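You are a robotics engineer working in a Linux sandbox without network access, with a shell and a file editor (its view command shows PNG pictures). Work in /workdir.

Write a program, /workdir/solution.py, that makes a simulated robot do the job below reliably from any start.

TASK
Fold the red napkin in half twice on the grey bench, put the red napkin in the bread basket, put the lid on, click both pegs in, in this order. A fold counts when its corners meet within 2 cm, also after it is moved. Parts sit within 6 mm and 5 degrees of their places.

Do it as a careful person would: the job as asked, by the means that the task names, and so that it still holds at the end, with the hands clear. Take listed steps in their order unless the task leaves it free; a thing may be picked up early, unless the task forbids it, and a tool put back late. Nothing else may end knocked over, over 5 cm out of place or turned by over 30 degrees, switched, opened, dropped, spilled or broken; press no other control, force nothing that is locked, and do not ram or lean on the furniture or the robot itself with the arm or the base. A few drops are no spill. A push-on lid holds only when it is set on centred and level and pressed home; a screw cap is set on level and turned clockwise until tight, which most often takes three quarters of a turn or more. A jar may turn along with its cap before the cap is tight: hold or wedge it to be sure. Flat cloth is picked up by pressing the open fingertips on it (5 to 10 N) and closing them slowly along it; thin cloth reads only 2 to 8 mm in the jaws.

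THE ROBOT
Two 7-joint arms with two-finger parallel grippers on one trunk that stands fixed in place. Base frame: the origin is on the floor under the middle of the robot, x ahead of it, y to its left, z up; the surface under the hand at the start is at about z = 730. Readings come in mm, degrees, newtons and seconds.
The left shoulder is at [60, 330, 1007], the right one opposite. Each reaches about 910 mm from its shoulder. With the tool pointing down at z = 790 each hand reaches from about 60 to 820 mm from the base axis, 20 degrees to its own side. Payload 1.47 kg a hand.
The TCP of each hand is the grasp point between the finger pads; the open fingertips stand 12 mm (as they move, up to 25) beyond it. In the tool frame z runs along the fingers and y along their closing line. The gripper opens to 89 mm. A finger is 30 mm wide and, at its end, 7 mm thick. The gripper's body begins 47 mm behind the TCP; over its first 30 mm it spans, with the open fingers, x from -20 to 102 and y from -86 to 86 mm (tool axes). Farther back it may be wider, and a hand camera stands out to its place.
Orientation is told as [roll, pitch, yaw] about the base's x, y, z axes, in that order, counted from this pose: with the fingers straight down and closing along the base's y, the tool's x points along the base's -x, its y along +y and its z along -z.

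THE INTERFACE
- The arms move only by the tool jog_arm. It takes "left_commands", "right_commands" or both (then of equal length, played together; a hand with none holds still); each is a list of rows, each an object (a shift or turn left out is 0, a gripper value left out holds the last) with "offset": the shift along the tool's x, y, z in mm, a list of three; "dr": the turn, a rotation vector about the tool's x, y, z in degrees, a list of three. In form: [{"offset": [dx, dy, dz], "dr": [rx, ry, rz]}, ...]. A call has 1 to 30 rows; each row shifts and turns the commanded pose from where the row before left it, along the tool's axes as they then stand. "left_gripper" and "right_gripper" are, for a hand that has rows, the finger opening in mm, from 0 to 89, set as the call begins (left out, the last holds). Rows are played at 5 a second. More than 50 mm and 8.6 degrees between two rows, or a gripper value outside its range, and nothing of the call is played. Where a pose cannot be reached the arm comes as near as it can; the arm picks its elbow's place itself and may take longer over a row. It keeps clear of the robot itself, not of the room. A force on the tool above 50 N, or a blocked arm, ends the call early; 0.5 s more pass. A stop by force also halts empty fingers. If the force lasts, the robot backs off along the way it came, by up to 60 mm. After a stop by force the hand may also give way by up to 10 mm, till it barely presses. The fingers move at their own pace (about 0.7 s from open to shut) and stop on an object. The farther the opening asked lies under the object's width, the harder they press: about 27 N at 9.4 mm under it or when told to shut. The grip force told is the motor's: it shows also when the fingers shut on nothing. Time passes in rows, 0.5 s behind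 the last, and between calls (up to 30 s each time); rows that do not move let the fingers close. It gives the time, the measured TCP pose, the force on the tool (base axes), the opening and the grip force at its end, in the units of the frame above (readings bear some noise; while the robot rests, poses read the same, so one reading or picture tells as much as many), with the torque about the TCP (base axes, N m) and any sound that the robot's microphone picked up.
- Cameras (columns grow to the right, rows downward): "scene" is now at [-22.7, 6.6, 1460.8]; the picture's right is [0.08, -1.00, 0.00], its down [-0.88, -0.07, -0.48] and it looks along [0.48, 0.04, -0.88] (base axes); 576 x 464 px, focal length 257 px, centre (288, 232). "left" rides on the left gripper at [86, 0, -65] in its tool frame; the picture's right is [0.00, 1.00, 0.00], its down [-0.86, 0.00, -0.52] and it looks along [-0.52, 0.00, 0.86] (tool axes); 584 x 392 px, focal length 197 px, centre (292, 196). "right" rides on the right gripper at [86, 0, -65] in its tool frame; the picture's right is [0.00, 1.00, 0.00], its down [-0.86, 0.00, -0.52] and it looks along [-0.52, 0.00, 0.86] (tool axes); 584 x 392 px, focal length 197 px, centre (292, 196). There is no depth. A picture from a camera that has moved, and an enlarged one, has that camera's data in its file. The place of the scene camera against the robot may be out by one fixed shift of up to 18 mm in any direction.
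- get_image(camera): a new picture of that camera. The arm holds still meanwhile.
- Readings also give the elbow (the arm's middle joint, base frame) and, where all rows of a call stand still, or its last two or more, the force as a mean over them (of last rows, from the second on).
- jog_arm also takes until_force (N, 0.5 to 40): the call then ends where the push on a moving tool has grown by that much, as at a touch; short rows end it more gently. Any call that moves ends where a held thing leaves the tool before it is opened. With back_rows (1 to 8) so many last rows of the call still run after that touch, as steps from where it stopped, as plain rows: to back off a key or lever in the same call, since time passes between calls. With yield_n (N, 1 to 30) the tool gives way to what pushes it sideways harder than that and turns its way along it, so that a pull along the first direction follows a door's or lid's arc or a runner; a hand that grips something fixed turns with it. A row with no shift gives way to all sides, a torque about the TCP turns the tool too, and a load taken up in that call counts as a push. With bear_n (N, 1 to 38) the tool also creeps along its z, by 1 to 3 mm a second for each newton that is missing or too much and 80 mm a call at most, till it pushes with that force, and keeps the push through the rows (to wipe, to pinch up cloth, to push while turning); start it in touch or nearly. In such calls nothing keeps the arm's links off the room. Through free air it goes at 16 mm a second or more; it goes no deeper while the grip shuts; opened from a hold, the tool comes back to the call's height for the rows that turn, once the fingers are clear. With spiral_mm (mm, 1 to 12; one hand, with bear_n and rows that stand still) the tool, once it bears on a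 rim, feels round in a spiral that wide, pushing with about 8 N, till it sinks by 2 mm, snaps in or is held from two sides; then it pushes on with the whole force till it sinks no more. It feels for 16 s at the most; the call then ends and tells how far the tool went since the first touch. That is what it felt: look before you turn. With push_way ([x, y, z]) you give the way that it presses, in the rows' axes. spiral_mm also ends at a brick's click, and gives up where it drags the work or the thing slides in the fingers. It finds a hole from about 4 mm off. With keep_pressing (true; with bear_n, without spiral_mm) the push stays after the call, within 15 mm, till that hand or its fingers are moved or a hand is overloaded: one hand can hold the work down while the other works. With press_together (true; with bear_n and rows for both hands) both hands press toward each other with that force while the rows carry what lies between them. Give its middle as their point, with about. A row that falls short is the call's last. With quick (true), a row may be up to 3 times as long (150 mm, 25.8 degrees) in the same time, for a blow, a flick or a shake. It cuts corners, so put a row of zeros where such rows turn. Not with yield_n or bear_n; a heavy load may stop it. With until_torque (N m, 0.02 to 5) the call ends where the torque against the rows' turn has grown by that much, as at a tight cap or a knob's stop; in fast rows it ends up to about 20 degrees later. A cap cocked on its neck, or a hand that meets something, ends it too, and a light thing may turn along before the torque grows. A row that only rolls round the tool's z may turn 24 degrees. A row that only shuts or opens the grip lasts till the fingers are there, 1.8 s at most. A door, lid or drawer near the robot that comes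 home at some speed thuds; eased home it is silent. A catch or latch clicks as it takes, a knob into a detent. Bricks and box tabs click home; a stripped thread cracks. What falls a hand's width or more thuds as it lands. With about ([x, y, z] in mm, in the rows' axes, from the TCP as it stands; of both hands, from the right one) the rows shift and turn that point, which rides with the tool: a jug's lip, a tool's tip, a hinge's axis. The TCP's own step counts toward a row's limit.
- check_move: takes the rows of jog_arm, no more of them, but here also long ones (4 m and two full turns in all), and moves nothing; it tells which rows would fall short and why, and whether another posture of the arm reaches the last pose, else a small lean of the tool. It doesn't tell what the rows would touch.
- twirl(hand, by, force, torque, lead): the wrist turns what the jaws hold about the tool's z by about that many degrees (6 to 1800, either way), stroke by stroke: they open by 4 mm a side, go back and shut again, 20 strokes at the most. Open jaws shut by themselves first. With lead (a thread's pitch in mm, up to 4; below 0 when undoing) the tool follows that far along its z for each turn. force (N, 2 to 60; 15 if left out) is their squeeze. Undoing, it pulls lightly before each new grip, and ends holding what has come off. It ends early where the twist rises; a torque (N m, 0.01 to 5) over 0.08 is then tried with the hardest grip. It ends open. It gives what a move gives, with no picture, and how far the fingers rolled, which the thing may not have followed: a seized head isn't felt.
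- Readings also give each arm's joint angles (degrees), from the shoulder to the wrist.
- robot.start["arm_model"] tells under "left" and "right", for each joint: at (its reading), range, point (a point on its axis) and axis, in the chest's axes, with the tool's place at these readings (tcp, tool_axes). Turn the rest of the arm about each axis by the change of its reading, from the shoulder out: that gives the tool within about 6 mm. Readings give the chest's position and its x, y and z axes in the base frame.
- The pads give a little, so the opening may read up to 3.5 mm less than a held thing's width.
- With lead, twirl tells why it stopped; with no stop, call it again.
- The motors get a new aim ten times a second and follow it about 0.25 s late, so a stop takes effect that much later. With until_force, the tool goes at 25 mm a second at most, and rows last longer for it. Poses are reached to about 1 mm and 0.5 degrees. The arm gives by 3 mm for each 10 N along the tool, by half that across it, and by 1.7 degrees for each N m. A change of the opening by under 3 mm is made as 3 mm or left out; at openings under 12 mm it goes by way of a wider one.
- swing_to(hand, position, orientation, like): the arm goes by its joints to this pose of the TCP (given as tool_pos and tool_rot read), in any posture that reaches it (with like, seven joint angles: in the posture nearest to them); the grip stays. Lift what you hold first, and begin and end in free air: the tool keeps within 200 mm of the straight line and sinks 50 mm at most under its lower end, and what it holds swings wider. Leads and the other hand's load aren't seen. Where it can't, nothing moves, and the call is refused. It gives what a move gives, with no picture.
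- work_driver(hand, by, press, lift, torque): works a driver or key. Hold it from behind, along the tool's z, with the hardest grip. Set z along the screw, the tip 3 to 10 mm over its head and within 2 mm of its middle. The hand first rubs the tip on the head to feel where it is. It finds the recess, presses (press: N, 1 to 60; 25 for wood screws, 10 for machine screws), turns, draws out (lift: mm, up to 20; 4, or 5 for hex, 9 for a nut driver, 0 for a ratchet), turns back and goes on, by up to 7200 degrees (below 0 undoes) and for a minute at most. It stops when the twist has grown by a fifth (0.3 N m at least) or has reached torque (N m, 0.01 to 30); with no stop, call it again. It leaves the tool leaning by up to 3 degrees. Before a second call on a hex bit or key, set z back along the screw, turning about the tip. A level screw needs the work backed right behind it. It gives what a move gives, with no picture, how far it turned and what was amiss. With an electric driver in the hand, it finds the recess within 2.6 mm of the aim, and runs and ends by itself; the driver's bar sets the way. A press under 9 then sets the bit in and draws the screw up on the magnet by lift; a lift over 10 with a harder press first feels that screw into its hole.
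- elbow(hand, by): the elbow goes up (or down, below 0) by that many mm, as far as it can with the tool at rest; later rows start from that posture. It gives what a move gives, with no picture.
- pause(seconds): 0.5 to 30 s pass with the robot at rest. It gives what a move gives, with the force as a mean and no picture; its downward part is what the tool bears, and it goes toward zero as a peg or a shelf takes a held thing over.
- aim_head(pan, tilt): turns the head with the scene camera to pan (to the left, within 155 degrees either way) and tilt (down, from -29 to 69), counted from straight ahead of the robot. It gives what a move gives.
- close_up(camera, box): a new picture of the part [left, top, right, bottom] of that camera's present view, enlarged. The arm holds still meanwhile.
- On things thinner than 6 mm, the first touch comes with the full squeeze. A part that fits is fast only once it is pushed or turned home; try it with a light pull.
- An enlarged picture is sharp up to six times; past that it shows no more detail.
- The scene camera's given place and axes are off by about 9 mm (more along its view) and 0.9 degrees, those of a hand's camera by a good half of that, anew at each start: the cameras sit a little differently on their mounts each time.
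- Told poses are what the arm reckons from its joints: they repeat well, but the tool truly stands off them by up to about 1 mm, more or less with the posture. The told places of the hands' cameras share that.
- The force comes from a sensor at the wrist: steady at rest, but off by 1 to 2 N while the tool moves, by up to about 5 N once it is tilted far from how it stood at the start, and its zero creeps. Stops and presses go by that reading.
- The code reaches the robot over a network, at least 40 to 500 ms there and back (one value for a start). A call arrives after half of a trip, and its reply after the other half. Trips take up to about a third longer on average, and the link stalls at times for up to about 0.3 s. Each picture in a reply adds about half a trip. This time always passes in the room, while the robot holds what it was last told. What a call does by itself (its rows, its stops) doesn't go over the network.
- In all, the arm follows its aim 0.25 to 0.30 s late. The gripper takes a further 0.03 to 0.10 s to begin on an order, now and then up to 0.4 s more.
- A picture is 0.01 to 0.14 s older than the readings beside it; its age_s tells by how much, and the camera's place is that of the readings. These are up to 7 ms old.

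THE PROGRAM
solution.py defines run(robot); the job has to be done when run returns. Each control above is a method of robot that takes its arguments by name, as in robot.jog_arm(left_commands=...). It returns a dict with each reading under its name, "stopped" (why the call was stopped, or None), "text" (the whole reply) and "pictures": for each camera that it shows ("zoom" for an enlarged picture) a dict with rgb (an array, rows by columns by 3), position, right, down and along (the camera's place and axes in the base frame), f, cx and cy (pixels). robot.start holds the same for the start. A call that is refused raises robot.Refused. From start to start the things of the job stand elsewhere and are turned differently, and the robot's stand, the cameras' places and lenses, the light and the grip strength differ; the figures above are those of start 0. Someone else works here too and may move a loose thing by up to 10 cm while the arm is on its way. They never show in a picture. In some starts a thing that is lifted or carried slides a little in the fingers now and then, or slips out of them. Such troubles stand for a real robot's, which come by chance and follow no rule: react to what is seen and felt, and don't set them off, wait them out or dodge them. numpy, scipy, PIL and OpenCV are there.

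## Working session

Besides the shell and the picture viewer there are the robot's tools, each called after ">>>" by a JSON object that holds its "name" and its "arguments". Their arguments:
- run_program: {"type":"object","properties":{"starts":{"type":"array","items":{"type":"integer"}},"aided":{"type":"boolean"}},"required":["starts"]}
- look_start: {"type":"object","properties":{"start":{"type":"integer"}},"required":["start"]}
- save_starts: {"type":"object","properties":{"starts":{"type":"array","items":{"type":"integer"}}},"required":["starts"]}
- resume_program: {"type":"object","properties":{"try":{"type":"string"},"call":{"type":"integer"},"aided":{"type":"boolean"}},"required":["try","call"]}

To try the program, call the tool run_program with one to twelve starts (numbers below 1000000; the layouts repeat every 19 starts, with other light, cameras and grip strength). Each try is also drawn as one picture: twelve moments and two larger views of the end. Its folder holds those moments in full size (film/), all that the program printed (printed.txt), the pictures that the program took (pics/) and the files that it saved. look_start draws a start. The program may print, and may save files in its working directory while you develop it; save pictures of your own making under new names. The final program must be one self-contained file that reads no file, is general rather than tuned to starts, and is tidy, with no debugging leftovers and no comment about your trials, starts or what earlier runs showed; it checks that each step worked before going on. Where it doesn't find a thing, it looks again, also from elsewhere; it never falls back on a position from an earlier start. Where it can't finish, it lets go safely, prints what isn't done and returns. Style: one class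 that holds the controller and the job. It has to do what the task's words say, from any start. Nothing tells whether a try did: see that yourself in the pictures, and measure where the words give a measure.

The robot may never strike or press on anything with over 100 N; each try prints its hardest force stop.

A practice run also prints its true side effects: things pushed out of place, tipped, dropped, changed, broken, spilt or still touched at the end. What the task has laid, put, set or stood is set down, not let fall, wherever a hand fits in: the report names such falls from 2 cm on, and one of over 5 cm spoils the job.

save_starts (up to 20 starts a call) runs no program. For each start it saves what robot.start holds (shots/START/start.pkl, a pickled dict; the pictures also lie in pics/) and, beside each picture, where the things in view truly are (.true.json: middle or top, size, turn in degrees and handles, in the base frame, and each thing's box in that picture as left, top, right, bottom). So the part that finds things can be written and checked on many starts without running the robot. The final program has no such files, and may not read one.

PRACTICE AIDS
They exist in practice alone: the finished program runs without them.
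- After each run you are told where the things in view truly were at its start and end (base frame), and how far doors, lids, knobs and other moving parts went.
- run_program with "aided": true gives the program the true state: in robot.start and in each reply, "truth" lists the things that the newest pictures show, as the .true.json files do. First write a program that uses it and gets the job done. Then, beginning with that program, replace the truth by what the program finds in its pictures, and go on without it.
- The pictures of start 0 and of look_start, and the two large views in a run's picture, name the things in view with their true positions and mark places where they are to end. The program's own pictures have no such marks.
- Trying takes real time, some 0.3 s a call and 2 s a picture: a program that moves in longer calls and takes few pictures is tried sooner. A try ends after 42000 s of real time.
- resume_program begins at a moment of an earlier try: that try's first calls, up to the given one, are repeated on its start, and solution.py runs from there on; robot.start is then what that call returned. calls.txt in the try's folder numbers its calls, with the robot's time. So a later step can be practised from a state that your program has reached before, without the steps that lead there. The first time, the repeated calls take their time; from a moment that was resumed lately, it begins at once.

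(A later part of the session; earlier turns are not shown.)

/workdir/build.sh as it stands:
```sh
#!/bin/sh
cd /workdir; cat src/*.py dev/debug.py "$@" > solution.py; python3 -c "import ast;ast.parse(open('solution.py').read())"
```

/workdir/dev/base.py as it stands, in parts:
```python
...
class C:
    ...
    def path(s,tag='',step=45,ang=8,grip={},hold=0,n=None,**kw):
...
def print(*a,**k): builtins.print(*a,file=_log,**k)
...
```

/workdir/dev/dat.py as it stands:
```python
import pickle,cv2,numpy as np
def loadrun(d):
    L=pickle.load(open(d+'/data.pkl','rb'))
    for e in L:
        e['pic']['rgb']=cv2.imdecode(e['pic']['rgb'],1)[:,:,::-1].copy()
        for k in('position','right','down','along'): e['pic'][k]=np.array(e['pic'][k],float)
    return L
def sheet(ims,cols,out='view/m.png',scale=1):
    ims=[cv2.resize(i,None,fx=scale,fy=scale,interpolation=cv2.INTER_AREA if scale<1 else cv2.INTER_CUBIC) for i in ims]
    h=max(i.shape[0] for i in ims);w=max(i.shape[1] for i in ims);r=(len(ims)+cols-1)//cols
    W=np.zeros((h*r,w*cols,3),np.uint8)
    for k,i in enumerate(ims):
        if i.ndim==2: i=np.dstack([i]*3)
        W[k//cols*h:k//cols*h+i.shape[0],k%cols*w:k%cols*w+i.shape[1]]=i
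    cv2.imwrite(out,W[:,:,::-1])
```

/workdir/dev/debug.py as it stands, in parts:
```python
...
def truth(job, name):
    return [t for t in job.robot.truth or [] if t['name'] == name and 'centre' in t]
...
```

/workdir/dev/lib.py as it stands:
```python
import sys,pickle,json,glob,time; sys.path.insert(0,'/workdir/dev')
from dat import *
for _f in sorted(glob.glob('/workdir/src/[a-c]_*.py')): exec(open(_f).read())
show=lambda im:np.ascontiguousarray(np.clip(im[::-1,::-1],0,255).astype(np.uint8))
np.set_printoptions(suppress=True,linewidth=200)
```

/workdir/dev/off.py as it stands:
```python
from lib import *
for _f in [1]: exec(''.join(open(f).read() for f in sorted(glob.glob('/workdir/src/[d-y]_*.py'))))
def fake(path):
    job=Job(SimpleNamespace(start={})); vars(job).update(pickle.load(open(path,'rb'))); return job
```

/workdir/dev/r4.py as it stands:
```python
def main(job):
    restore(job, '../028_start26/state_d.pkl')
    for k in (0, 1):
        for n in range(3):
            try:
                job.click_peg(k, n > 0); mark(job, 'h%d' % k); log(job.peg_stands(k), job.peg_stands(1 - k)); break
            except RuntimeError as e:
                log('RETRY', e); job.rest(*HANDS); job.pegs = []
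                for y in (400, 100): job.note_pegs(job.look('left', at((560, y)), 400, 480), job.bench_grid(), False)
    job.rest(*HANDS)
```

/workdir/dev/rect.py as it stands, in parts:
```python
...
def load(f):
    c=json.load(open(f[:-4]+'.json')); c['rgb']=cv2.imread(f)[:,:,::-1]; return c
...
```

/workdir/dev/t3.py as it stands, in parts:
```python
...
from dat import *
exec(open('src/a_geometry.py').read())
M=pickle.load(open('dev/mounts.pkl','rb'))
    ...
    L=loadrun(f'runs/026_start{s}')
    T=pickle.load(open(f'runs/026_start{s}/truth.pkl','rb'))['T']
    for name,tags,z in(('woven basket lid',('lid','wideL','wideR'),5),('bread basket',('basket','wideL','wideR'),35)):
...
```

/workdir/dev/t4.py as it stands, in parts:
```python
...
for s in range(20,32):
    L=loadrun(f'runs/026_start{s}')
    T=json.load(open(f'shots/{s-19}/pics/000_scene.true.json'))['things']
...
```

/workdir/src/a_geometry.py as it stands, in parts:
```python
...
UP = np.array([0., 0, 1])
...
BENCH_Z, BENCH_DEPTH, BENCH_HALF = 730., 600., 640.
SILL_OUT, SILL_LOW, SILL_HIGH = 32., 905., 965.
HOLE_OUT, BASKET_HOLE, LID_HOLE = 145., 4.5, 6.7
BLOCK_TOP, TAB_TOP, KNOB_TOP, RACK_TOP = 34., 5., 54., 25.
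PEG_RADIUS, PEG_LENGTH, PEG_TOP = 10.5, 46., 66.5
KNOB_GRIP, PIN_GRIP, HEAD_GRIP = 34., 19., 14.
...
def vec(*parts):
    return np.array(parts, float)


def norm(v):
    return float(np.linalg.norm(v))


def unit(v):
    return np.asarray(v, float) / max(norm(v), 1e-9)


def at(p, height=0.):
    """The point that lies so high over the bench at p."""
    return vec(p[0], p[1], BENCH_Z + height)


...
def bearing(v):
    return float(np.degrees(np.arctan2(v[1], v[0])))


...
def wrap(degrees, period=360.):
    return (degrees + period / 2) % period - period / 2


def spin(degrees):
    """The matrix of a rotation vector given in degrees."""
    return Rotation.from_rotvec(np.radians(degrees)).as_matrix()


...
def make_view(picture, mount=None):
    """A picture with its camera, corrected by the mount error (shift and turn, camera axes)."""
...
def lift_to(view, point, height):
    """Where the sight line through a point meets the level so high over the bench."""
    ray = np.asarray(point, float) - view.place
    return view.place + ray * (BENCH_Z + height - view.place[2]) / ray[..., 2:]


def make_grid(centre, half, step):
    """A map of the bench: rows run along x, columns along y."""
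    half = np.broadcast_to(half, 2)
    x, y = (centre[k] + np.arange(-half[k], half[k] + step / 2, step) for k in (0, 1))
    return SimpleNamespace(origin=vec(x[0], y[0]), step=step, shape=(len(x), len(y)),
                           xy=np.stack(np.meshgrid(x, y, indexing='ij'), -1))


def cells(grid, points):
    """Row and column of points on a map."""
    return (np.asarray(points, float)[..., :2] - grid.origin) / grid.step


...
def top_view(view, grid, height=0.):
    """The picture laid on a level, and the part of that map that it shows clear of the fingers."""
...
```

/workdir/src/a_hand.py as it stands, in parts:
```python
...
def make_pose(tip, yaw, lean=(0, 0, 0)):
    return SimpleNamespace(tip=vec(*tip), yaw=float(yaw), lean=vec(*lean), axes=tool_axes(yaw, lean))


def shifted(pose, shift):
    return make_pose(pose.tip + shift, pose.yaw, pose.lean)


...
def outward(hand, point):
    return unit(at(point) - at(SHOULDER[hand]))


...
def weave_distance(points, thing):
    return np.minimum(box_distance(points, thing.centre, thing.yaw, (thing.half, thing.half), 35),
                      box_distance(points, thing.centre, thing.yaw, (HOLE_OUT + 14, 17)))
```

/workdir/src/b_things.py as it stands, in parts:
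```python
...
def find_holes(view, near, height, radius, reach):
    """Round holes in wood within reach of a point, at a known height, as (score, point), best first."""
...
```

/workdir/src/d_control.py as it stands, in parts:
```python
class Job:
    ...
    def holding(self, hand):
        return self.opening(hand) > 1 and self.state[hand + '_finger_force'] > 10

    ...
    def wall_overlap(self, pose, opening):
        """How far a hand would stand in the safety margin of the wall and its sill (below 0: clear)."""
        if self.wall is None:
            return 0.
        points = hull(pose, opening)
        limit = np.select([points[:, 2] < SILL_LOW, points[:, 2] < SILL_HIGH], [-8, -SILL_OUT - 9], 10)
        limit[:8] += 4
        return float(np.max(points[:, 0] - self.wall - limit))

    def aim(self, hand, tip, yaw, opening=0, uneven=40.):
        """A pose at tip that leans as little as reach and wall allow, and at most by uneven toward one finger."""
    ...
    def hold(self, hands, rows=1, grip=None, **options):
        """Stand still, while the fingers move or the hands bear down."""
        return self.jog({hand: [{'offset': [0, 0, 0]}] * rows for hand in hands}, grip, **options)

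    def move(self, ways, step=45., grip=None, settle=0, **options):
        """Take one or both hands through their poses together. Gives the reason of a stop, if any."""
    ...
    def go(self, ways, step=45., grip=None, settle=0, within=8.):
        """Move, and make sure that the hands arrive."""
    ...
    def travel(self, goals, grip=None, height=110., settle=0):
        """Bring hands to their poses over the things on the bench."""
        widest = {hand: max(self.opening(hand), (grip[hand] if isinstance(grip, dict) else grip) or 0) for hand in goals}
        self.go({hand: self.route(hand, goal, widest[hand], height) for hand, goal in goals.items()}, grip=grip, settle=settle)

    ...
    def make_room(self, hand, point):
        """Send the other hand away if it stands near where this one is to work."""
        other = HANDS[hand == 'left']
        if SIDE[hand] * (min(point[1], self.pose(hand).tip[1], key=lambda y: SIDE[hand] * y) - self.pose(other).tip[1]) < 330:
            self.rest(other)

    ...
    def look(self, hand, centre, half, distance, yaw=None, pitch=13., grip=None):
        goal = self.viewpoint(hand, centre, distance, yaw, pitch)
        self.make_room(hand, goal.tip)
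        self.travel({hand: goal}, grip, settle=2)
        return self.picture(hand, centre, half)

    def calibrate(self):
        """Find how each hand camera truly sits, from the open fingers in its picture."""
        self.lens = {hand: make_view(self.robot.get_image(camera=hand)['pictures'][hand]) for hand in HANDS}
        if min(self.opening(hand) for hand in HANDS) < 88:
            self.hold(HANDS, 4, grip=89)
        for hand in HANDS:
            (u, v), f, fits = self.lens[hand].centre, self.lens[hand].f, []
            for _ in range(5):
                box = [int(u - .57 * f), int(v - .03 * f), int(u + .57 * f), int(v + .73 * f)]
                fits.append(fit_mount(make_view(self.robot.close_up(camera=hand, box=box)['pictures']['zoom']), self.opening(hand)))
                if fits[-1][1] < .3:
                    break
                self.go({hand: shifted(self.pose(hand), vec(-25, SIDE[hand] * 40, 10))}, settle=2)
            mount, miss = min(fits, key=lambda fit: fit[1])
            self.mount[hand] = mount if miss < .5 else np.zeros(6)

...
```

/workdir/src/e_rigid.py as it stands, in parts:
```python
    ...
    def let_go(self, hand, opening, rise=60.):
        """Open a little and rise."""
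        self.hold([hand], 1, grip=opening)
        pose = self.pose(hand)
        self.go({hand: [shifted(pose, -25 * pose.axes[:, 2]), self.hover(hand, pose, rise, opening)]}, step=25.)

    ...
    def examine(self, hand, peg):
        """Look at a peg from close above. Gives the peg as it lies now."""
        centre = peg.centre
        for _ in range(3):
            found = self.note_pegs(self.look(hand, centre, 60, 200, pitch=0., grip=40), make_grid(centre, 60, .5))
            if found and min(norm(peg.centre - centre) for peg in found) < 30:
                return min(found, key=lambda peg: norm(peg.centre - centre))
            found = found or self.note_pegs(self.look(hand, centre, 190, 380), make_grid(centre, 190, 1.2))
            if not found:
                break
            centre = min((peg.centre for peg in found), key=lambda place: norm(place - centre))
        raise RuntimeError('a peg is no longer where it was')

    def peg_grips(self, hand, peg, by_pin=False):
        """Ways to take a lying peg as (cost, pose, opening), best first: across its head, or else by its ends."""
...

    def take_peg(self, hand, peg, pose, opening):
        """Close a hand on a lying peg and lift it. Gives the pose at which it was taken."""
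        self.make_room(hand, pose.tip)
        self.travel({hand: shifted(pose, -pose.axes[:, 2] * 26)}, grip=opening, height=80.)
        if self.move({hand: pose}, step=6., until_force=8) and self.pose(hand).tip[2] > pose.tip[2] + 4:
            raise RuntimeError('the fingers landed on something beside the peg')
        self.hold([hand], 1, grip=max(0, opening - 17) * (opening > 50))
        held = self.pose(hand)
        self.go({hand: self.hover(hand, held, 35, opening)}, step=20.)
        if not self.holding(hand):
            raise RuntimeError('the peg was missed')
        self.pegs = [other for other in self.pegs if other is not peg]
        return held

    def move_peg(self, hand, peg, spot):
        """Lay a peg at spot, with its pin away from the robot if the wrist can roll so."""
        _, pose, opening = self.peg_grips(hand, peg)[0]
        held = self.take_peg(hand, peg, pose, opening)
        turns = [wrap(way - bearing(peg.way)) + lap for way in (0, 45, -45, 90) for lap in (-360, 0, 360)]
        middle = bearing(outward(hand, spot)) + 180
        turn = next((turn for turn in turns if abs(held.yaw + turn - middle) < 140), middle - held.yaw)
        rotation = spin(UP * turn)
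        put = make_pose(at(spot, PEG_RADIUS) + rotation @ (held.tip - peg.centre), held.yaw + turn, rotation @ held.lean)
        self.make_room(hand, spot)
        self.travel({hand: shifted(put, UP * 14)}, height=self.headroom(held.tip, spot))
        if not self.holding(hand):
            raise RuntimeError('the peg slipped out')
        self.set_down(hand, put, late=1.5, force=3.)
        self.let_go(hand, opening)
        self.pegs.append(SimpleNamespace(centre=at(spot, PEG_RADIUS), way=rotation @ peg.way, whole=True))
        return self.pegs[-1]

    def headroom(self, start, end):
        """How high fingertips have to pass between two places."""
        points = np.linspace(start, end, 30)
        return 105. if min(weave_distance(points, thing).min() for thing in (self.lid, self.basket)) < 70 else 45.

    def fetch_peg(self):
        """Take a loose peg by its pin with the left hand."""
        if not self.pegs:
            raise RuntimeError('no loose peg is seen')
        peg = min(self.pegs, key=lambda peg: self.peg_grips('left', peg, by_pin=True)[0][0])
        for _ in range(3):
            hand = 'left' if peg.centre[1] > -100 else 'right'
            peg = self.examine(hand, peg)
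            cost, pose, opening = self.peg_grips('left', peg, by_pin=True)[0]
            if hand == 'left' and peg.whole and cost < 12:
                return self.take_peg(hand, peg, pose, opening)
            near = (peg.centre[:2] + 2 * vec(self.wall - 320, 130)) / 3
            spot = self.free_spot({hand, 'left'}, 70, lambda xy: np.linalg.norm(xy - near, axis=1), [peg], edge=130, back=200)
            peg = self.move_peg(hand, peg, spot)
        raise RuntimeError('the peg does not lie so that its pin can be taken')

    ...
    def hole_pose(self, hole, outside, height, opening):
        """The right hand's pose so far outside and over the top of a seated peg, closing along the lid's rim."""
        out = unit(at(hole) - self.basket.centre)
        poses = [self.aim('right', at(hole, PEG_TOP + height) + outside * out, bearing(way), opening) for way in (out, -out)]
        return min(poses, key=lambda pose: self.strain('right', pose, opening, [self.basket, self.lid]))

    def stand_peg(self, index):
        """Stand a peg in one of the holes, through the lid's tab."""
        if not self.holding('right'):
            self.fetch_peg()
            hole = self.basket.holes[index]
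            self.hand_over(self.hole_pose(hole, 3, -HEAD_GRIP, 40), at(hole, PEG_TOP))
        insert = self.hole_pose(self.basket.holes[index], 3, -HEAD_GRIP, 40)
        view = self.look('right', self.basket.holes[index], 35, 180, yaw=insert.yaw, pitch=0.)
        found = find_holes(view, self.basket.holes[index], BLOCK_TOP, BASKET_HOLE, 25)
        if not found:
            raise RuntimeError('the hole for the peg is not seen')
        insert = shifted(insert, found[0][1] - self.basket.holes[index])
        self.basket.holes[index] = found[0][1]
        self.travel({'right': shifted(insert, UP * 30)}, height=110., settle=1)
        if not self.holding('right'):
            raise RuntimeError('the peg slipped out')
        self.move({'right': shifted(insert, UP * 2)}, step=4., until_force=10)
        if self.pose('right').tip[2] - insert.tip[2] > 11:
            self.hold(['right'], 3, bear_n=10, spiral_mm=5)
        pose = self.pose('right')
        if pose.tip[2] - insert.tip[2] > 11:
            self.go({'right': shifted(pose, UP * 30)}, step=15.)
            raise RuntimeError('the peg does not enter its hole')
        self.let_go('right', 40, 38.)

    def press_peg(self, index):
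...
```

View /workdir/runs/038_start26/film.png

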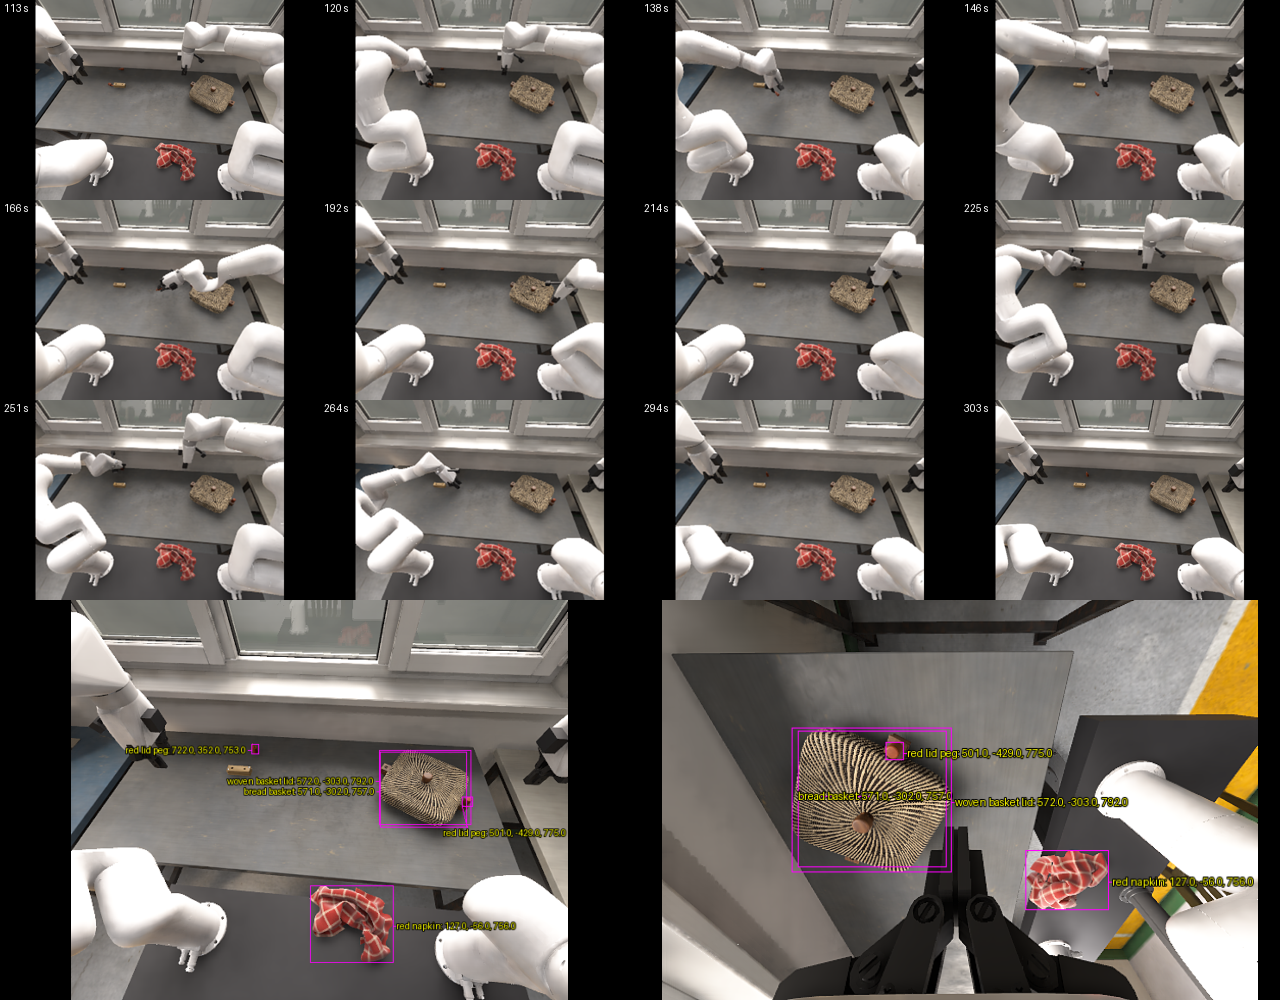

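```bash
cd /workdir; python3 - <<'E'
p='src/d_control.py'; s=open(p).read()
s=s.replace("""        limit = np.select([points[:, 2] < SILL_LOW, points[:, 2] < SILL_HIGH], [-8, -SILL_OUT - 9], 10)
        limit[:8] += 4
""","""        limit = np.clip(.35 * (SILL_LOW - points[:, 2]) - SILL_OUT - 10, -SILL_OUT - 10, -5)
""")
open(p,'w').write(s)
p='src/a_geometry.py'; s=open(p).read()
s=s.replace('SILL_OUT, SILL_LOW, SILL_HIGH = 32., 905., 965.','SILL_OUT, SILL_LOW = 32., 905.')
open(p,'w').write(s)
p='src/e_rigid.py'; s=open(p).read()
a=s.index('    def take_peg'); b=s.index('    def headroom')
s=s[:a]+'''    def take_peg(self, hand, peg, pose, opening):
        """Close a hand on a lying peg. Gives the pose at which it was taken."""
        self.make_room(hand, pose.tip)
        self.travel({hand: shifted(pose, -pose.axes[:, 2] * 28)}, grip=opening, height=80.)
        if self.move({hand: pose}, step=6., until_force=8) and self.pose(hand).tip[2] > pose.tip[2] + 4:
            raise RuntimeError('the fingers landed on something beside the peg')
        self.hold([hand], 1, grip=40 if opening > 50 else 0)
        if not self.holding(hand):
            raise RuntimeError('the peg was missed')
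        self.pegs = [other for other in self.pegs if other is not peg]
        return self.pose(hand)

    def move_peg(self, hand, peg, spot):
        """Bring a peg to spot, its pin away from the robot; one that lies by the wall is only drawn off it."""
        _, pose, opening = self.peg_grips(hand, peg)[0]
        held = self.take_peg(hand, peg, pose, opening)
        if opening > 50:
            spot, rotation = peg.centre - vec(85, 0, 0), np.eye(3)
            self.go({hand: shifted(held, vec(-85, 0, 1.5))}, step=12.)
        else:
            middle = bearing(outward(hand, spot)) + 180
            turns = [wrap(way - bearing(peg.way)) + lap for way in (0, 45, -45, 90) for lap in (-360, 0, 360)]
            turn = next((turn for turn in turns if abs(held.yaw + turn - middle) < 140), middle - held.yaw)
            rotation = spin(UP * turn)
            put = make_pose(at(spot, PEG_RADIUS) + rotation @ (held.tip - peg.centre), held.yaw + turn, rotation @ held.lean)
            self.make_room(hand, spot)
            self.travel({hand: shifted(put, UP * 10)}, height=self.headroom(held.tip, spot))
            if not self.holding(hand):
                raise RuntimeError('the peg slipped out')
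            self.move({hand: shifted(put, -UP * 1.5)}, step=4., until_force=3)
        self.let_go(hand, opening)
        self.pegs.append(SimpleNamespace(centre=at(spot, PEG_RADIUS), way=rotation @ peg.way, whole=True))
        return self.pegs[-1]

    def lay_peg(self, hand, peg):
        """Lay down a peg that stands on its head."""
        way = unit(at((self.wall - BENCH_DEPTH / 2, 0)) - at(peg.centre))
        pose = self.aim(hand, at(peg.centre, 8), bearing(way), 44)
        held = self.take_peg(hand, peg, pose, 44)
        tilted = make_pose(at(peg.centre + 40 * way, 22), held.yaw, -way * 45)
        self.go({hand: [shifted(held, UP * 25), shifted(tilted, UP * 12)]}, step=20.)
        self.move({hand: shifted(tilted, -UP * 12)}, step=4., until_force=3)
        self.let_go(hand, 44)

'''+s[b:]
s=s.replace("""        return 105. if min(weave_distance(points, thing).min() for thing in (self.lid, self.basket)) < 70 else 45.""",
"""        return 105. if min(weave_distance(points, thing).min() for thing in (self.lid, self.basket)) < 70 else 38.""")
s=s.replace("""        for _ in range(3):
            hand = 'left' if peg.centre[1] > -100 else 'right'
            peg = self.examine(hand, peg)
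""","""        for _ in range(5):
            hand = 'left' if peg.centre[1] > -100 else 'right'
            peg = self.examine(hand, peg)
            if not peg.whole:
                self.lay_peg(hand, peg)
                continue
""")
s=s.replace("if hand == 'left' and peg.whole and cost < 12:","if hand == 'left' and cost < 12:")
a=s.index("        insert = self.hole_pose(self.basket.holes[index], 3, -HEAD_GRIP, 40)"); b=s.index("        self.travel({'right': shifted(insert, UP * 30)}")
s=s[:a]+'''        hole, sightings = self.basket.holes[index], []
        middle = bearing(outward('right', hole)) + 180
        for yaw in sorted((middle - 90, middle + 90), key=lambda yaw: abs(yaw - self.pose('right').yaw)):
            sightings += find_holes(self.look('right', hole, 35, 200, yaw, 0.), hole, BLOCK_TOP, BASKET_HOLE, 25)[:1]
        if len(sightings) < 2 or norm(sightings[0][1] - sightings[1][1]) > 8:
            raise RuntimeError('the hole for the peg is not seen')
        self.basket.holes[index] = (sightings[0][1] + sightings[1][1]) / 2
        insert = self.hole_pose(self.basket.holes[index], 3, -HEAD_GRIP, 40)
'''+s[b:]
s=s.replace("bear_n=10, spiral_mm=5","bear_n=10, spiral_mm=4")
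s=s.replace("""        self.let_go('right', 40, 38.)
""","""        self.basket.holes[index] += (pose.tip - insert.tip) * vec(1, 1, 0)
        self.let_go('right', 40, 38.)
""")
open(p,'w').write(s)
E
grep -n "SILL_HIGH" src/*.py; ./build.sh dev/r4.py; python3 - <<'E'
import sys; sys.path.insert(0,'/workdir/dev')
from off import *
job=fake('/workdir/runs/028_start26/state_d.pkl')
for peg in job.pegs[:1]:
    t=time.time()
    for c,p,o in job.peg_grips('left',peg)[:6]: print(round(c),p.tip.round(),round(p.yaw),p.lean.round(),o)
    print(time.time()-t)
E
```

```text
67 [796. 423. 741.] 21 [30.  4.  0.] 58
111 [795. 408. 737.] 105 [ 11. -12.   0.] 38.0
111 [795. 408. 737.] 285 [ 11. -12.   0.] 38.0
112 [795. 410. 734.] 273 [ 7. -2.  0.] 41.0
112 [795. 410. 734.] 93 [ 7. -2.  0.] 41.0
119 [793. 415. 737.] 105 [ 11. -12.   0.] 38.0
1.208627462387085
```

```bash
cd /workdir; cat dev/base.py | head -150; for f in e11 e17 e18 e20; do echo "== $f"; cat dev/$f.py; done
```

```text
import numpy as np, time, cv2
from scipy.spatial.transform import Rotation as Rot
R0=np.diag([-1.,1,-1]); UP=np.array([0,0,1.])
TIP=25.
def rotm(rpy): return Rot.from_euler('xyz',rpy,degrees=True).as_matrix()@R0
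def rpy_of(R): return Rot.from_matrix(R@R0).as_euler('xyz',degrees=True)
def turn(axis,deg): 
    a=np.array(axis,float); return Rot.from_rotvec(a/np.linalg.norm(a)*np.radians(deg)).as_matrix()
def V(*a): return np.array(a,float)
def unit(v): v=np.array(v,float); return v/np.linalg.norm(v)
class Stop(Exception): pass
class C:
    """poses are given for the closed finger tip"""
    def __init__(s,robot): s.r=robot; s.st=dict(robot.start); s.t0=time.time()
    def sync(s):
        if 'left_tool_pos' not in s.st: s.st.update(s.r.pause(seconds=0.5))
    def pose(s,h):
        R=rotm(s.st[h+'_tool_rot']); return np.array(s.st[h+'_tool_pos'],float)+R[:,2]*TIP,R
    def log(s,tag,hs,t):
        print(f"[{s.st['time_s']:.1f} real {time.time()-t:.1f}] {tag}",s.st['stopped'] or '')
        for h in hs:
            print('    ',h,s.pose(h)[0].round(1),s.st[h+'_tool_rot'],'F',s.st[h+'_ft_force'],'open',s.st[h+'_opening'],s.st[h+'_finger_force'],'J',np.round(s.st[h+'_joint angles']).astype(int).tolist())
        for l in s.st['text'].split('\n'):
            if not l.startswith(('time_s','left_','right_','chest','head','left joints allow','right joints allow')): print('     >',l) if l!=s.st['stopped'] else None
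        if s.st['stopped'] and ('blocked' in s.st['stopped'] or 'limit' in s.st['stopped']): raise Stop(s.st['stopped'])
    def path(s,tag='',step=45,ang=8,grip={},hold=0,n=None,**kw):
        ways={h:kw.pop(h) for h in('left','right') if h in kw}
        ways={h:(w if isinstance(w,list) else [w]) for h,w in ways.items()}
        cur={h:s.pose(h) for h in ways}; rows={h:[] for h in ways}
        for k in range(len(next(iter(ways.values())))):
            tg={}
            for h in ways:
                p,R=ways[h][k]
                tg[h]=(cur[h][0] if p is None else np.array(p,float),cur[h][1] if R is None else R)
            m=n or max(int(max(np.linalg.norm(tg[h][0]-cur[h][0])/step,np.degrees(Rot.from_matrix(cur[h][1].T@tg[h][1]).magnitude())/ang))+1 for h in ways)
            for h in ways:
                p0,Ra=cur[h]; p,R=tg[h]; rv=Rot.from_matrix(Ra.T@R).as_rotvec()/m; Rc=Ra
                for i in range(m):
                    Rn=Rc@Rot.from_rotvec(rv).as_matrix()
                    rows[h].append(dict(offset=(Rc.T@((p-p0)/m-TIP*(Rn[:,2]-Rc[:,2]))).tolist(),dr=np.degrees(rv).tolist())); Rc=Rn
            cur=tg
        for h in ways: rows[h]+=[dict(offset=[0,0,0])]*hold
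        N=len(next(iter(rows.values())));t=time.time()
        for a in range(0,N,30):
            s.st.update(s.r.jog_arm(**{h+'_commands':rows[h][a:a+30] for h in ways},**{h+'_gripper':g for h,g in grip.items()},**kw))
            if s.st['stopped']: break
        s.log(tag,ways,t)
    def still(s,tag,hs,n=3,grip={},**kw):
        t=time.time()
        s.st.update(s.r.jog_arm(**{h+'_commands':[dict(offset=[0,0,0])]*n for h in hs},**{h+'_gripper':g for h,g in grip.items()},**kw)); s.log(tag,hs,t)
    def swing(s,h,p,R,like=None):
        t=time.time();p=np.array(p,float)-R[:,2]*TIP
        kw={} if like is None else dict(like=[float(x) for x in like])
        s.st.update(s.r.swing_to(hand=h,position=p.tolist(),orientation=rpy_of(R).tolist(),**kw)); s.log('swing',[h],t)
    def zoom(s,p,half):
        if not hasattr(s,'cam'): s.cam=s.r.get_image(camera='scene')['pictures']['scene']
        c=s.cam; d=np.array(p,float)-c['position']; z=d@c['along']
        u=c['cx']+c['f']*(d@c['right'])/z; v=c['cy']+c['f']*(d@c['down'])/z; r=c['f']*half/z
        o=s.r.close_up(camera='scene',box=[int(max(0,u-r*1.24)),int(max(0,v-r)),int(min(575,u+r*1.24)),int(min(463,v+r))])
        s.truth=o.get('truth')
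        nk=s.nap()
        if nk: print('   NAP',nk.get('own_corners'),nk.get('lies_open'),nk.get('top_z'))
        return o['pictures']['zoom']
    def nap(s):
        for t in s.truth or []:
            if t['name']=='red napkin': return t
LR=['left','right']
import os,builtins
_log=open('log.txt','a',buffering=1)
def print(*a,**k): builtins.print(*a,file=_log,**k)
def variant(): return int(os.getcwd().split('start')[-1].split('_')[0])//19
def home(c):
    c.swing('left',[380,300,1000],rotm([0,0,180]),like=[5,-10,0,120,0,70,0])
    c.swing('right',[380,-300,1000],rotm([0,0,180]),like=[5,-10,0,120,0,70,0])
def yaw_of(e): return np.degrees(np.arctan2(e[1],e[0]))
def flat(v): return V(v[0],v[1],0)
def corners(c,at=(470,20,730),half=200):
    c.zoom(at,half); return [V(p[0],p[1],730) for p in c.nap()['own_corners']]
def pinch(c,tg,op,slow=True):
    c.path('above',**{h:[(p+UP*70,R),(p+UP*5,R)] for h,(p,R) in tg.items()},grip={h:op for h in tg})
    if slow: c.still('close',list(tg),3,grip={h:0 for h in tg},bear_n=7)
    else:
        c.path('press',**{h:(p-UP*1.0,R) for h,(p,R) in tg.items()})
        c.still('close',list(tg),1,grip={h:0 for h in tg})

def run(robot):
    try: main(robot)
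    except Exception as e:
        import traceback; print(traceback.format_exc()); builtins.print('ERR',str(e)[:80])
def need(c,hs):
    for h in hs:
        if c.st[h+'_opening']<0.7: raise Stop('empty '+h)
def runno(): return int(os.getcwd().split('/')[-1].split('_')[0])
def pinch(c,tg,op,f=8,lift=25):
    hs=list(tg)
    c.path('above',**{h:[(p+UP*70,R),(p+UP*(4-max(0,op-40)**2/200),R)] for h,(p,R) in tg.items()},grip={h:op for h in tg})
    c.still('touch',hs,3,bear_n=f); print('      torque',[c.st[h+'_torque'] for h in hs])
    c.still('close',hs,1,grip={h:0 for h in tg},bear_n=f)
    if min(c.st[h+'_finger_force'] for h in hs)<15: c.still('more',hs,3)
    c.path('up',**{h:(p+UP*lift,R) for h,(p,R) in tg.items()},step=12)
    need(c,hs)
def tipdrop(op): return 55*(1-np.sqrt(1-((op/2-8.5)/55)**2))
def pinch(c,tg,op,f=8,lift=25,steps=None,pre=80):
    hs=list(tg)
    c.path('above',**{h:[(p+UP*pre,R),(p+UP*(4-tipdrop(op)),R)] for h,(p,R) in tg.items()},grip={h:op for h in tg})
    c.still('touch',hs,2,bear_n=f)
    for g in (steps or []): c.still('close',hs,1,grip={h:g for h in tg},bear_n=f)
    c.still('close',hs,1,grip={h:0 for h in tg},bear_n=f)
    if lift: c.path('up',**{h:(p+UP*lift,R) for h,(p,R) in tg.items()},step=12)
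    return [c.st[h+'_opening'] for h in hs]
def hand_R(h,e):
    return rotm([0,0,yaw_of(e)])
def P3(c): return np.array(c.nap()['own_corners'])
def report(c,tag,at=(470,0,730),half=200):
    P=corners(c,at,half); Q=P3(c); d=lambda a,b:int(np.linalg.norm(Q[a]-Q[b]))
    print('RES',tag,'sides',d(0,1),d(1,2),d(2,3),d(3,0),'diag',d(0,2),d(1,3),'z',(Q[:,2]-730).astype(int).tolist(),'open',c.nap()['lies_open'],'top',c.nap()['top_z']-730)
    return P
def stretch(c,pl,pr,dl,dr,f=4,Rl=None,Rr=None):
    Rl=rotm([0,0,270]) if Rl is None else Rl; Rr=rotm([0,0,90]) if Rr is None else Rr
    c.path('over',left=[(pl+UP*45,Rl),(pl+UP*5,Rl)],right=[(pr+UP*45,Rr),(pr+UP*5,Rr)],grip=dict(left=0,right=0))
    c.still('touch',LR,3,bear_n=f)
    c.path('pull',left=(c.pose('left')[0]+dl,None),right=(c.pose('right')[0]+dr,None),step=10,bear_n=f)
    c.path('up',**{h:(c.pose(h)[0]+UP*45,None) for h in LR})
def away(c,x=450):
    c.path('away',left=(V(x,290,900),rotm([0,0,270])),right=(V(x,-290,900),rotm([0,0,90])))
def cs(c,tag,at=(470,0,730),half=215):
    c.zoom(at,half); Q=P3(c); d=lambda a,b:int(np.linalg.norm(Q[a]-Q[b]))
    print('RES',tag,(Q-[0,0,730]).astype(int).tolist(),'sides',d(0,1),d(1,2),d(2,3),d(3,0),'diag',d(0,2),d(1,3),'open',c.nap()['lies_open'],'top',c.nap()['top_z']-730); Q[:,2]=730; return Q
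def unpinch(c,hs,ops=(20,45,65,85),f=5,d=None):
    for k,g in enumerate(ops):
        prev=c.st[hs[0]+'_opening']; dz=tipdrop(max(g,17))-tipdrop(max(prev,17))
        sh=V(0,0,0) if d is None else d*(g-prev)/2
        if k==0: c.path('un',**{h:(c.pose(h)[0]+sh,None) for h in hs},n=1,grip={h:g for h in hs})
        else:
            c.still('bear',hs,2,bear_n=f)
            c.path('un',**{h:(c.pose(h)[0]+sh-UP*(dz+1.5),None) for h in hs},n=1,grip={h:g for h in hs})
        print('RES un',g,[(c.pose(h)[0].round(1),c.st[h+'_ft_force']) for h in hs])
== e11
def main(robot):
    c=C(robot); c.sync(); print(time.ctime())
    Rl=rotm([0,0,270]); Rr=rotm([0,0,90])
    tg=dict(left=(V(463,146,730),Rl),right=(V(455,-150,730),Rr))
    print('RES',pinch(c,tg,70,lift=0))
    def both(way): return {h:[(p+V(x,0,z),R) for x,z in way] for h,(p,R) in tg.items()}
    c.path('lift',**both([(0,60),(-40,175)]),step=25,hold=2)
    cs(c,'hang1',(440,0,820))
    c.path('lay',**both([(-35,155),(25,130),(125,35),(150,14)]),step=25)
    c.still('open',LR,1,grip=dict(left=44,right=44))
    c.path('off',**both([(170,25),(175,80)])); away(c)
    P=cs(c,'fold1',(520,0,730),180)
    h='right'
    a=(P[0]+P[3])/2; b=(P[1]+P[2])/2; e=unit(b-a); n=np.cross(UP,e); p=(a+b)/2+n*80
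    R=rotm([0,0,yaw_of(-n)])
    c.path('turn',right=(V(480,-150,900),R))
    print('RES',pinch(c,{h:(p,R)},85,f=10,lift=0))
    way=lambda w:[(p+e*s+UP*z,R) for s,z in w]
    c.path('lift',right=way([(0,60),(-70,180)]),step=25,hold=2); cs(c,'hang2',(550,50,820),150)
    c.path('lay',right=way([(-65,160),(-5,135),(95,35),(120,14)]),step=25)
    c.still('open',[h],1,grip={h:44})
    c.path('off',right=way([(120,80)])+[(V(480,-280,920),R)])
    cs(c,'fold2',(540,-40,730),130)
    print(time.ctime())
== e17
def main(robot):
    c=C(robot); c.sync(); print(time.ctime())
    h='right'; R=turn([0,1,0],4)@rotm([0,0,90]); op=48; d=V(1,0,0)
    p=V(408+10-op/2,-86,730)
    c.path('above',right=[(p+UP*70,R),(p+UP*10,R)],grip={h:op})
    c.still('touch',[h],4,bear_n=15); robot.close_up(camera='right',box=[192,130,392,280])
    print('RES',c.pose(h)[0],c.st['right_torque'])
    for g in (36,24,12,0):
        c.path('close',right=(c.pose(h)[0]-d*(c.st['right_opening']-max(g,6))/2,None),n=2,hold=1,grip={h:g},bear_n=15)
        print('RES',c.pose(h)[0].round(1),c.st['right_opening'],c.st['right_finger_force'],c.st['right_ft_force'])
        robot.close_up(camera='right',box=[192,130,392,280])
    cs(c,'pinched',(300,-86,730),130)
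    c.path('lift',right=[(p+V(-40,0,50),R),(p+V(-120,0,200),R)],step=25,hold=2); cs(c,'hang',(290,-86,830),130)
    print(time.ctime())
== e18
def main(robot):
    c=C(robot); c.sync(); print(time.ctime())
    h='right'; R=rotm([0,0,90]); op=85
    p=V(322,-70,730)
    c.path('above',right=[(p+UP*70,R),(p+UP*2,R)],grip={h:op})
    c.still('touch',[h],4,bear_n=12)
    c.still('close',[h],1,grip={h:0},bear_n=12); robot.close_up(camera='right',box=[192,130,392,280]); print('RES',c.pose(h)[0],c.st['right_opening'],c.st['right_finger_force'])
    cs(c,'pinched',(300,-86,730),130)
    c.path('lift',right=[(p+V(0,0,140),R)],step=25,hold=2); cs(c,'hang',(320,-86,830),130)
    B=V(450,-345,730); R=rotm([0,0,125]); d=V(np.cos(np.radians(215)),np.sin(np.radians(215)),0); n=np.cross(d,UP)
    way=lambda w:[(B+n*16+d*s+UP*z,R) for s,z in w]
    c.path('over',right=way([(0,150),(0,60)]),hold=1); cs(c,'before',B+UP*30,150)
    c.path('in',right=way([(0,14)]),step=15); cs(c,'in',B+UP*20,150)
    c.still('open',[h],1,grip={h:60})
    c.path('off',right=way([(0,90)])+[(V(300,-450,950),R)]); cs(c,'end',B+UP*20,150)
    print(time.ctime())
== e20
def main(robot):
    c=C(robot); c.sync(); print(time.ctime())
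    h='right'; R=rotm([0,0,90]); op=85
    p=V(336,-66,730)
    c.path('above',right=[(p+UP*70,R),(p+UP*2,R)],grip={h:op})
    c.still('touch',[h],4,bear_n=12)
    c.still('close',[h],1,grip={h:0},bear_n=12); print('RES',c.pose(h)[0],c.st['right_opening'],c.st['right_finger_force'])
    cs(c,'pinched',(300,-86,730),130)
    c.path('lift',right=[(p+V(-10,0,60),R),(p+V(-10,0,140),R)],step=25,hold=2); cs(c,'hang',(320,-86,830),130)
    B=V(450,-345,734)
    R=rotm([0,0,125]);d=V(np.cos(np.radians(35)),np.sin(np.radians(35)),0); n=np.cross(UP,d)
    way=lambda w:[(B+n*20+d*s+UP*z,R) for s,z in w]
    c.path('over',right=way([(-65,140),(-65,75)]),hold=1)
    c.path('in',right=way([(-10,50),(45,36)]),step=20); cs(c,'drag',B+UP*20,130)
    c.path('in',right=way([(38,22),(18,6)]),step=15); cs(c,'in',B+UP*20,130)
    unpinch(c,[h]); robot.close_up(camera='right',box=[172,130,412,290])
    c.path('off',right=way([(18,90)])+[(V(300,-450,950),R)]); cs(c,'end',B+UP*20,130)
    print(time.ctime())
```

```bash
cd /workdir; cat dev/s1.py | head -40; python3 - <<'E'
import sys; sys.path.insert(0,'/workdir/dev')
from lib import *
L=loadrun('runs/026_start20')
for k,e in enumerate(L): print(k,[ (a,b if not isinstance(b,(dict,list,np.ndarray)) else '') for a,b in e.items()], e['pic']['position'].round(), round(e['pic']['f']))
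E
```

```text
import pickle
def main(robot):
    c=C(robot); T=robot.start['truth']; out=[]
    def snap(tag,h,box=None):
        o=robot.get_image(camera=h) if box is None else robot.close_up(camera=h,box=box)
        p=dict(o['pictures'][h if box is None else 'zoom']); p['rgb']=cv2.imencode('.png',np.asarray(p['rgb'])[:,:,::-1])[1]
        out.append(dict(tag=tag,hand=h,pic=p,pos=c.st[h+'_tool_pos'],rot=c.st[h+'_tool_rot'],opening=c.st[h+'_opening'],truth=o.get('truth')))
        pickle.dump(out,open('data.pkl','wb'))
    def around(tag,h,p,half):
        R=rotm(c.st[h+'_tool_rot']); d=R.T@(np.array(p,float)-c.st[h+'_tool_pos'])-V(86,0,-65)
        z=d@V(-.516,0,.857); u=292+197*d[1]/z; v=196+197*(d@V(-.857,0,-.516))/z; r=max(33,197*half/z)
        snap(tag,h,[int(max(0,u-r*1.49)),int(max(0,v-r)),int(min(583,u+r*1.49)),int(min(391,v+r))])
    FB=[180,190,404,340]
    for h in LR: snap('fing',h,FB)
    Rl=rotm([0,0,270]); Rr=rotm([0,0,90])
    c.swing('left',[380,330,1080],rotm([0,0,200]),like=[5,-10,0,120,0,70,0])
    c.swing('right',[380,-330,1080],rotm([0,0,160]),like=[5,-10,0,120,0,70,0])
    c.path('v1',left=(V(440,480,1130),Rl),right=(V(440,-450,1130),Rr))
    for h in LR:
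        snap('wide',h); snap('wideL',h,[60,0,330,230]); snap('wideR',h,[254,0,524,230]); snap('fing',h,FB)
    c.path('v2',left=(V(480,130,1130),Rl))
    snap('mid','left'); snap('midZ','left',[130,0,454,217]); snap('fing','left',FB)
    get=lambda n:[t for t in T if t['name']==n and 'centre' in t]
    lid=V(*get('woven basket lid')[0]['centre']); bas=V(*get('bread basket')[0]['centre'])
    c.path('v3',left=(V(lid[0],lid[1]-10,1000),Rl),right=(V(min(bas[0],680),bas[1]+10,1020),Rr))
    around('lid','left',lid,190); around('basket','right',bas,190); snap('fing','right',FB)
    for t in get('red lid peg'):
        p=V(*t['centre']); q=p.copy(); q[2]=860; d=q-V(60,330,860); q-=unit(d)*max(0,np.linalg.norm(d)-660)
        c.path('v4',left=(q+V(0,-20,0),Rl)); around('peg','left',p,50)
    c.path('v5',left=(V(420,300,1000),Rl),right=(V(420,-300,1000),Rr))
    o=robot.get_image(camera='scene'); pickle.dump(dict(T=T,T2=o['truth']),open('truth.pkl','wb'))
0 [('tag', 'fing'), ('hand', 'left'), ('pic', ''), ('pos', ''), ('rot', ''), ('opening', 88.8), ('truth', '')] [ 337.  187. 1102.] 513
1 [('tag', 'fing'), ('hand', 'right'), ('pic', ''), ('pos', ''), ('rot', ''), ('opening', 88.8), ('truth', '')] [ 525. -245. 1052.] 513
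2 [('tag', 'wide'), ('hand', 'left'), ('pic', ''), ('pos', ''), ('rot', ''), ('opening', 88.8), ('truth', '')] [ 439.  567. 1221.] 197
3 [('tag', 'wideL'), ('hand', 'left'), ('pic', ''), ('pos', ''), ('rot', ''), ('opening', 88.8), ('truth', '')] [ 440.  567. 1221.] 335
4 [('tag', 'wideR'), ('hand', 'left'), ('pic', ''), ('pos', ''), ('rot', ''), ('opening', 88.8), ('truth', '')] [ 440.  567. 1221.] 335
5 [('tag', 'fing'), ('hand', 'left'), ('pic', ''), ('pos', ''), ('rot', ''), ('opening', 88.8), ('truth', '')] [ 440.  567. 1221.] 513
6 [('tag', 'wide'), ('hand', 'right'), ('pic', ''), ('pos', ''), ('rot', ''), ('opening', 88.8), ('truth', '')] [ 440. -536. 1219.] 197
7 [('tag', 'wideL'), ('hand', 'right'), ('pic', ''), ('pos', ''), ('rot', ''), ('opening', 88.8), ('truth', '')] [ 440. -536. 1219.] 335
8 [('tag', 'wideR'), ('hand', 'right'), ('pic', ''), ('pos', ''), ('rot', ''), ('opening', 88.8), ('truth', '')] [ 440. -536. 1219.] 335
9 [('tag', 'fing'), ('hand', 'right'), ('pic', ''), ('pos', ''), ('rot', ''), ('opening', 88.8), ('truth', '')] [ 440. -536. 1219.] 513
10 [('tag', 'mid'), ('hand', 'left'), ('pic', ''), ('pos', ''), ('rot', ''), ('opening', 88.8), ('truth', '')] [ 480.  215. 1219.] 197
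11 [('tag', 'midZ'), ('hand', 'left'), ('pic', ''), ('pos', ''), ('rot', ''), ('opening', 88.8), ('truth', '')] [ 480.  216. 1219.] 354
12 [('tag', 'fing'), ('hand', 'left'), ('pic', ''), ('pos', ''), ('rot', ''), ('opening', 88.8), ('truth', '')] [ 480.  216. 1219.] 513
13 [('tag', 'lid'), ('hand', 'left'), ('pic', ''), ('pos', ''), ('rot', ''), ('opening', 88.8), ('truth', '')] [ 439.  558. 1090.] 335
14 [('tag', 'basket'), ('hand', 'right'), ('pic', ''), ('pos', ''), ('rot', ''), ('opening', 88.8), ('truth', '')] [ 464. -501. 1110.] 352
15 [('tag', 'fing'), ('hand', 'right'), ('pic', ''), ('pos', ''), ('rot', ''), ('opening', 88.8), ('truth', '')] [ 464. -501. 1110.] 513
16 [('tag', 'peg'), ('hand', 'left'), ('pic', ''), ('pos', ''), ('rot', ''), ('opening', 88.8), ('truth', '')] [618. 210. 950.] 838
17 [('tag', 'peg'), ('hand', 'left'), ('pic', ''), ('pos', ''), ('rot', ''), ('opening', 88.8), ('truth', '')] [373. 267. 951.] 832
```

```bash
cd /workdir; python3 - <<'E'
import sys; sys.path.insert(0,'/workdir/dev')
from lib import *
ims=[]
for s in range(20,32):
    L=loadrun(f'runs/026_start{s}'); T=pickle.load(open(f'runs/026_start{s}/truth.pkl','rb'))['T']
    n=[t for t in T if t['name']=='red napkin'][0]
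    g=make_grid(n['centre'],200,1.); im=show(top_view(make_view(L[11]['pic']),g,15)[0])
    for k,c in enumerate(n['own_corners']):
        r,cc=cells(g,lift_to(make_view(L[11]['pic']),vec(*c),15)); cv2.circle(im,(int(400-cc),int(400-r)),5,(0,255,0),1); cv2.putText(im,f'{k}:{c[2]-730:.0f}',(int(405-cc),int(400-r)),0,.4,(0,255,255))
    cv2.putText(im,f"{s%19} open {n['lies_open']} top {n['top_z']-730}",(3,12),0,.45,(255,255,255)); ims.append(im)
sheet(ims,4)
E
```

```text
Traceback (most recent call last):
  File "<stdin>", line 5, in <module>
FileNotFoundError: [Errno 2] No such file or directory: 'runs/026_start22/truth.pkl'
```

View /workdir/view/m.png

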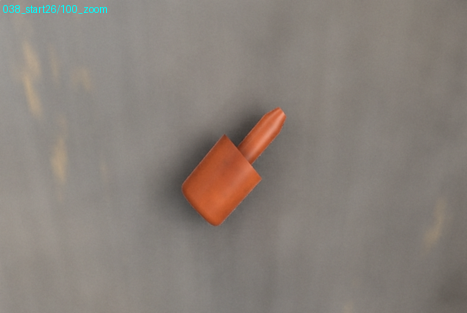

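```bash
cd /workdir; python3 - <<'E'
import sys; sys.path.insert(0,'/workdir/dev')
from lib import *
ims=[]
for s in range(20,32):
    L=loadrun(f'runs/026_start{s}'); T=L[11]['truth']
    n=[t for t in T if t['name']=='red napkin'][0]
    g=make_grid(n['centre'],200,1.); im=show(top_view(make_view(L[11]['pic']),g,15)[0])
    for k,c in enumerate(n['own_corners']):
        r,cc=cells(g,lift_to(make_view(L[11]['pic']),vec(*c),15)); cv2.circle(im,(int(400-cc),int(400-r)),5,(0,255,0),1); cv2.putText(im,f'{k}:{c[2]-730:.0f}',(int(405-cc),int(400-r)),0,.4,(0,255,255))
    cv2.putText(im,f"{s%19} open {n['lies_open']} top {n['top_z']-730}",(3,12),0,.45,(255,255,255)); ims.append(im)
sheet(ims,4)
E
```

```text
(no output)
```

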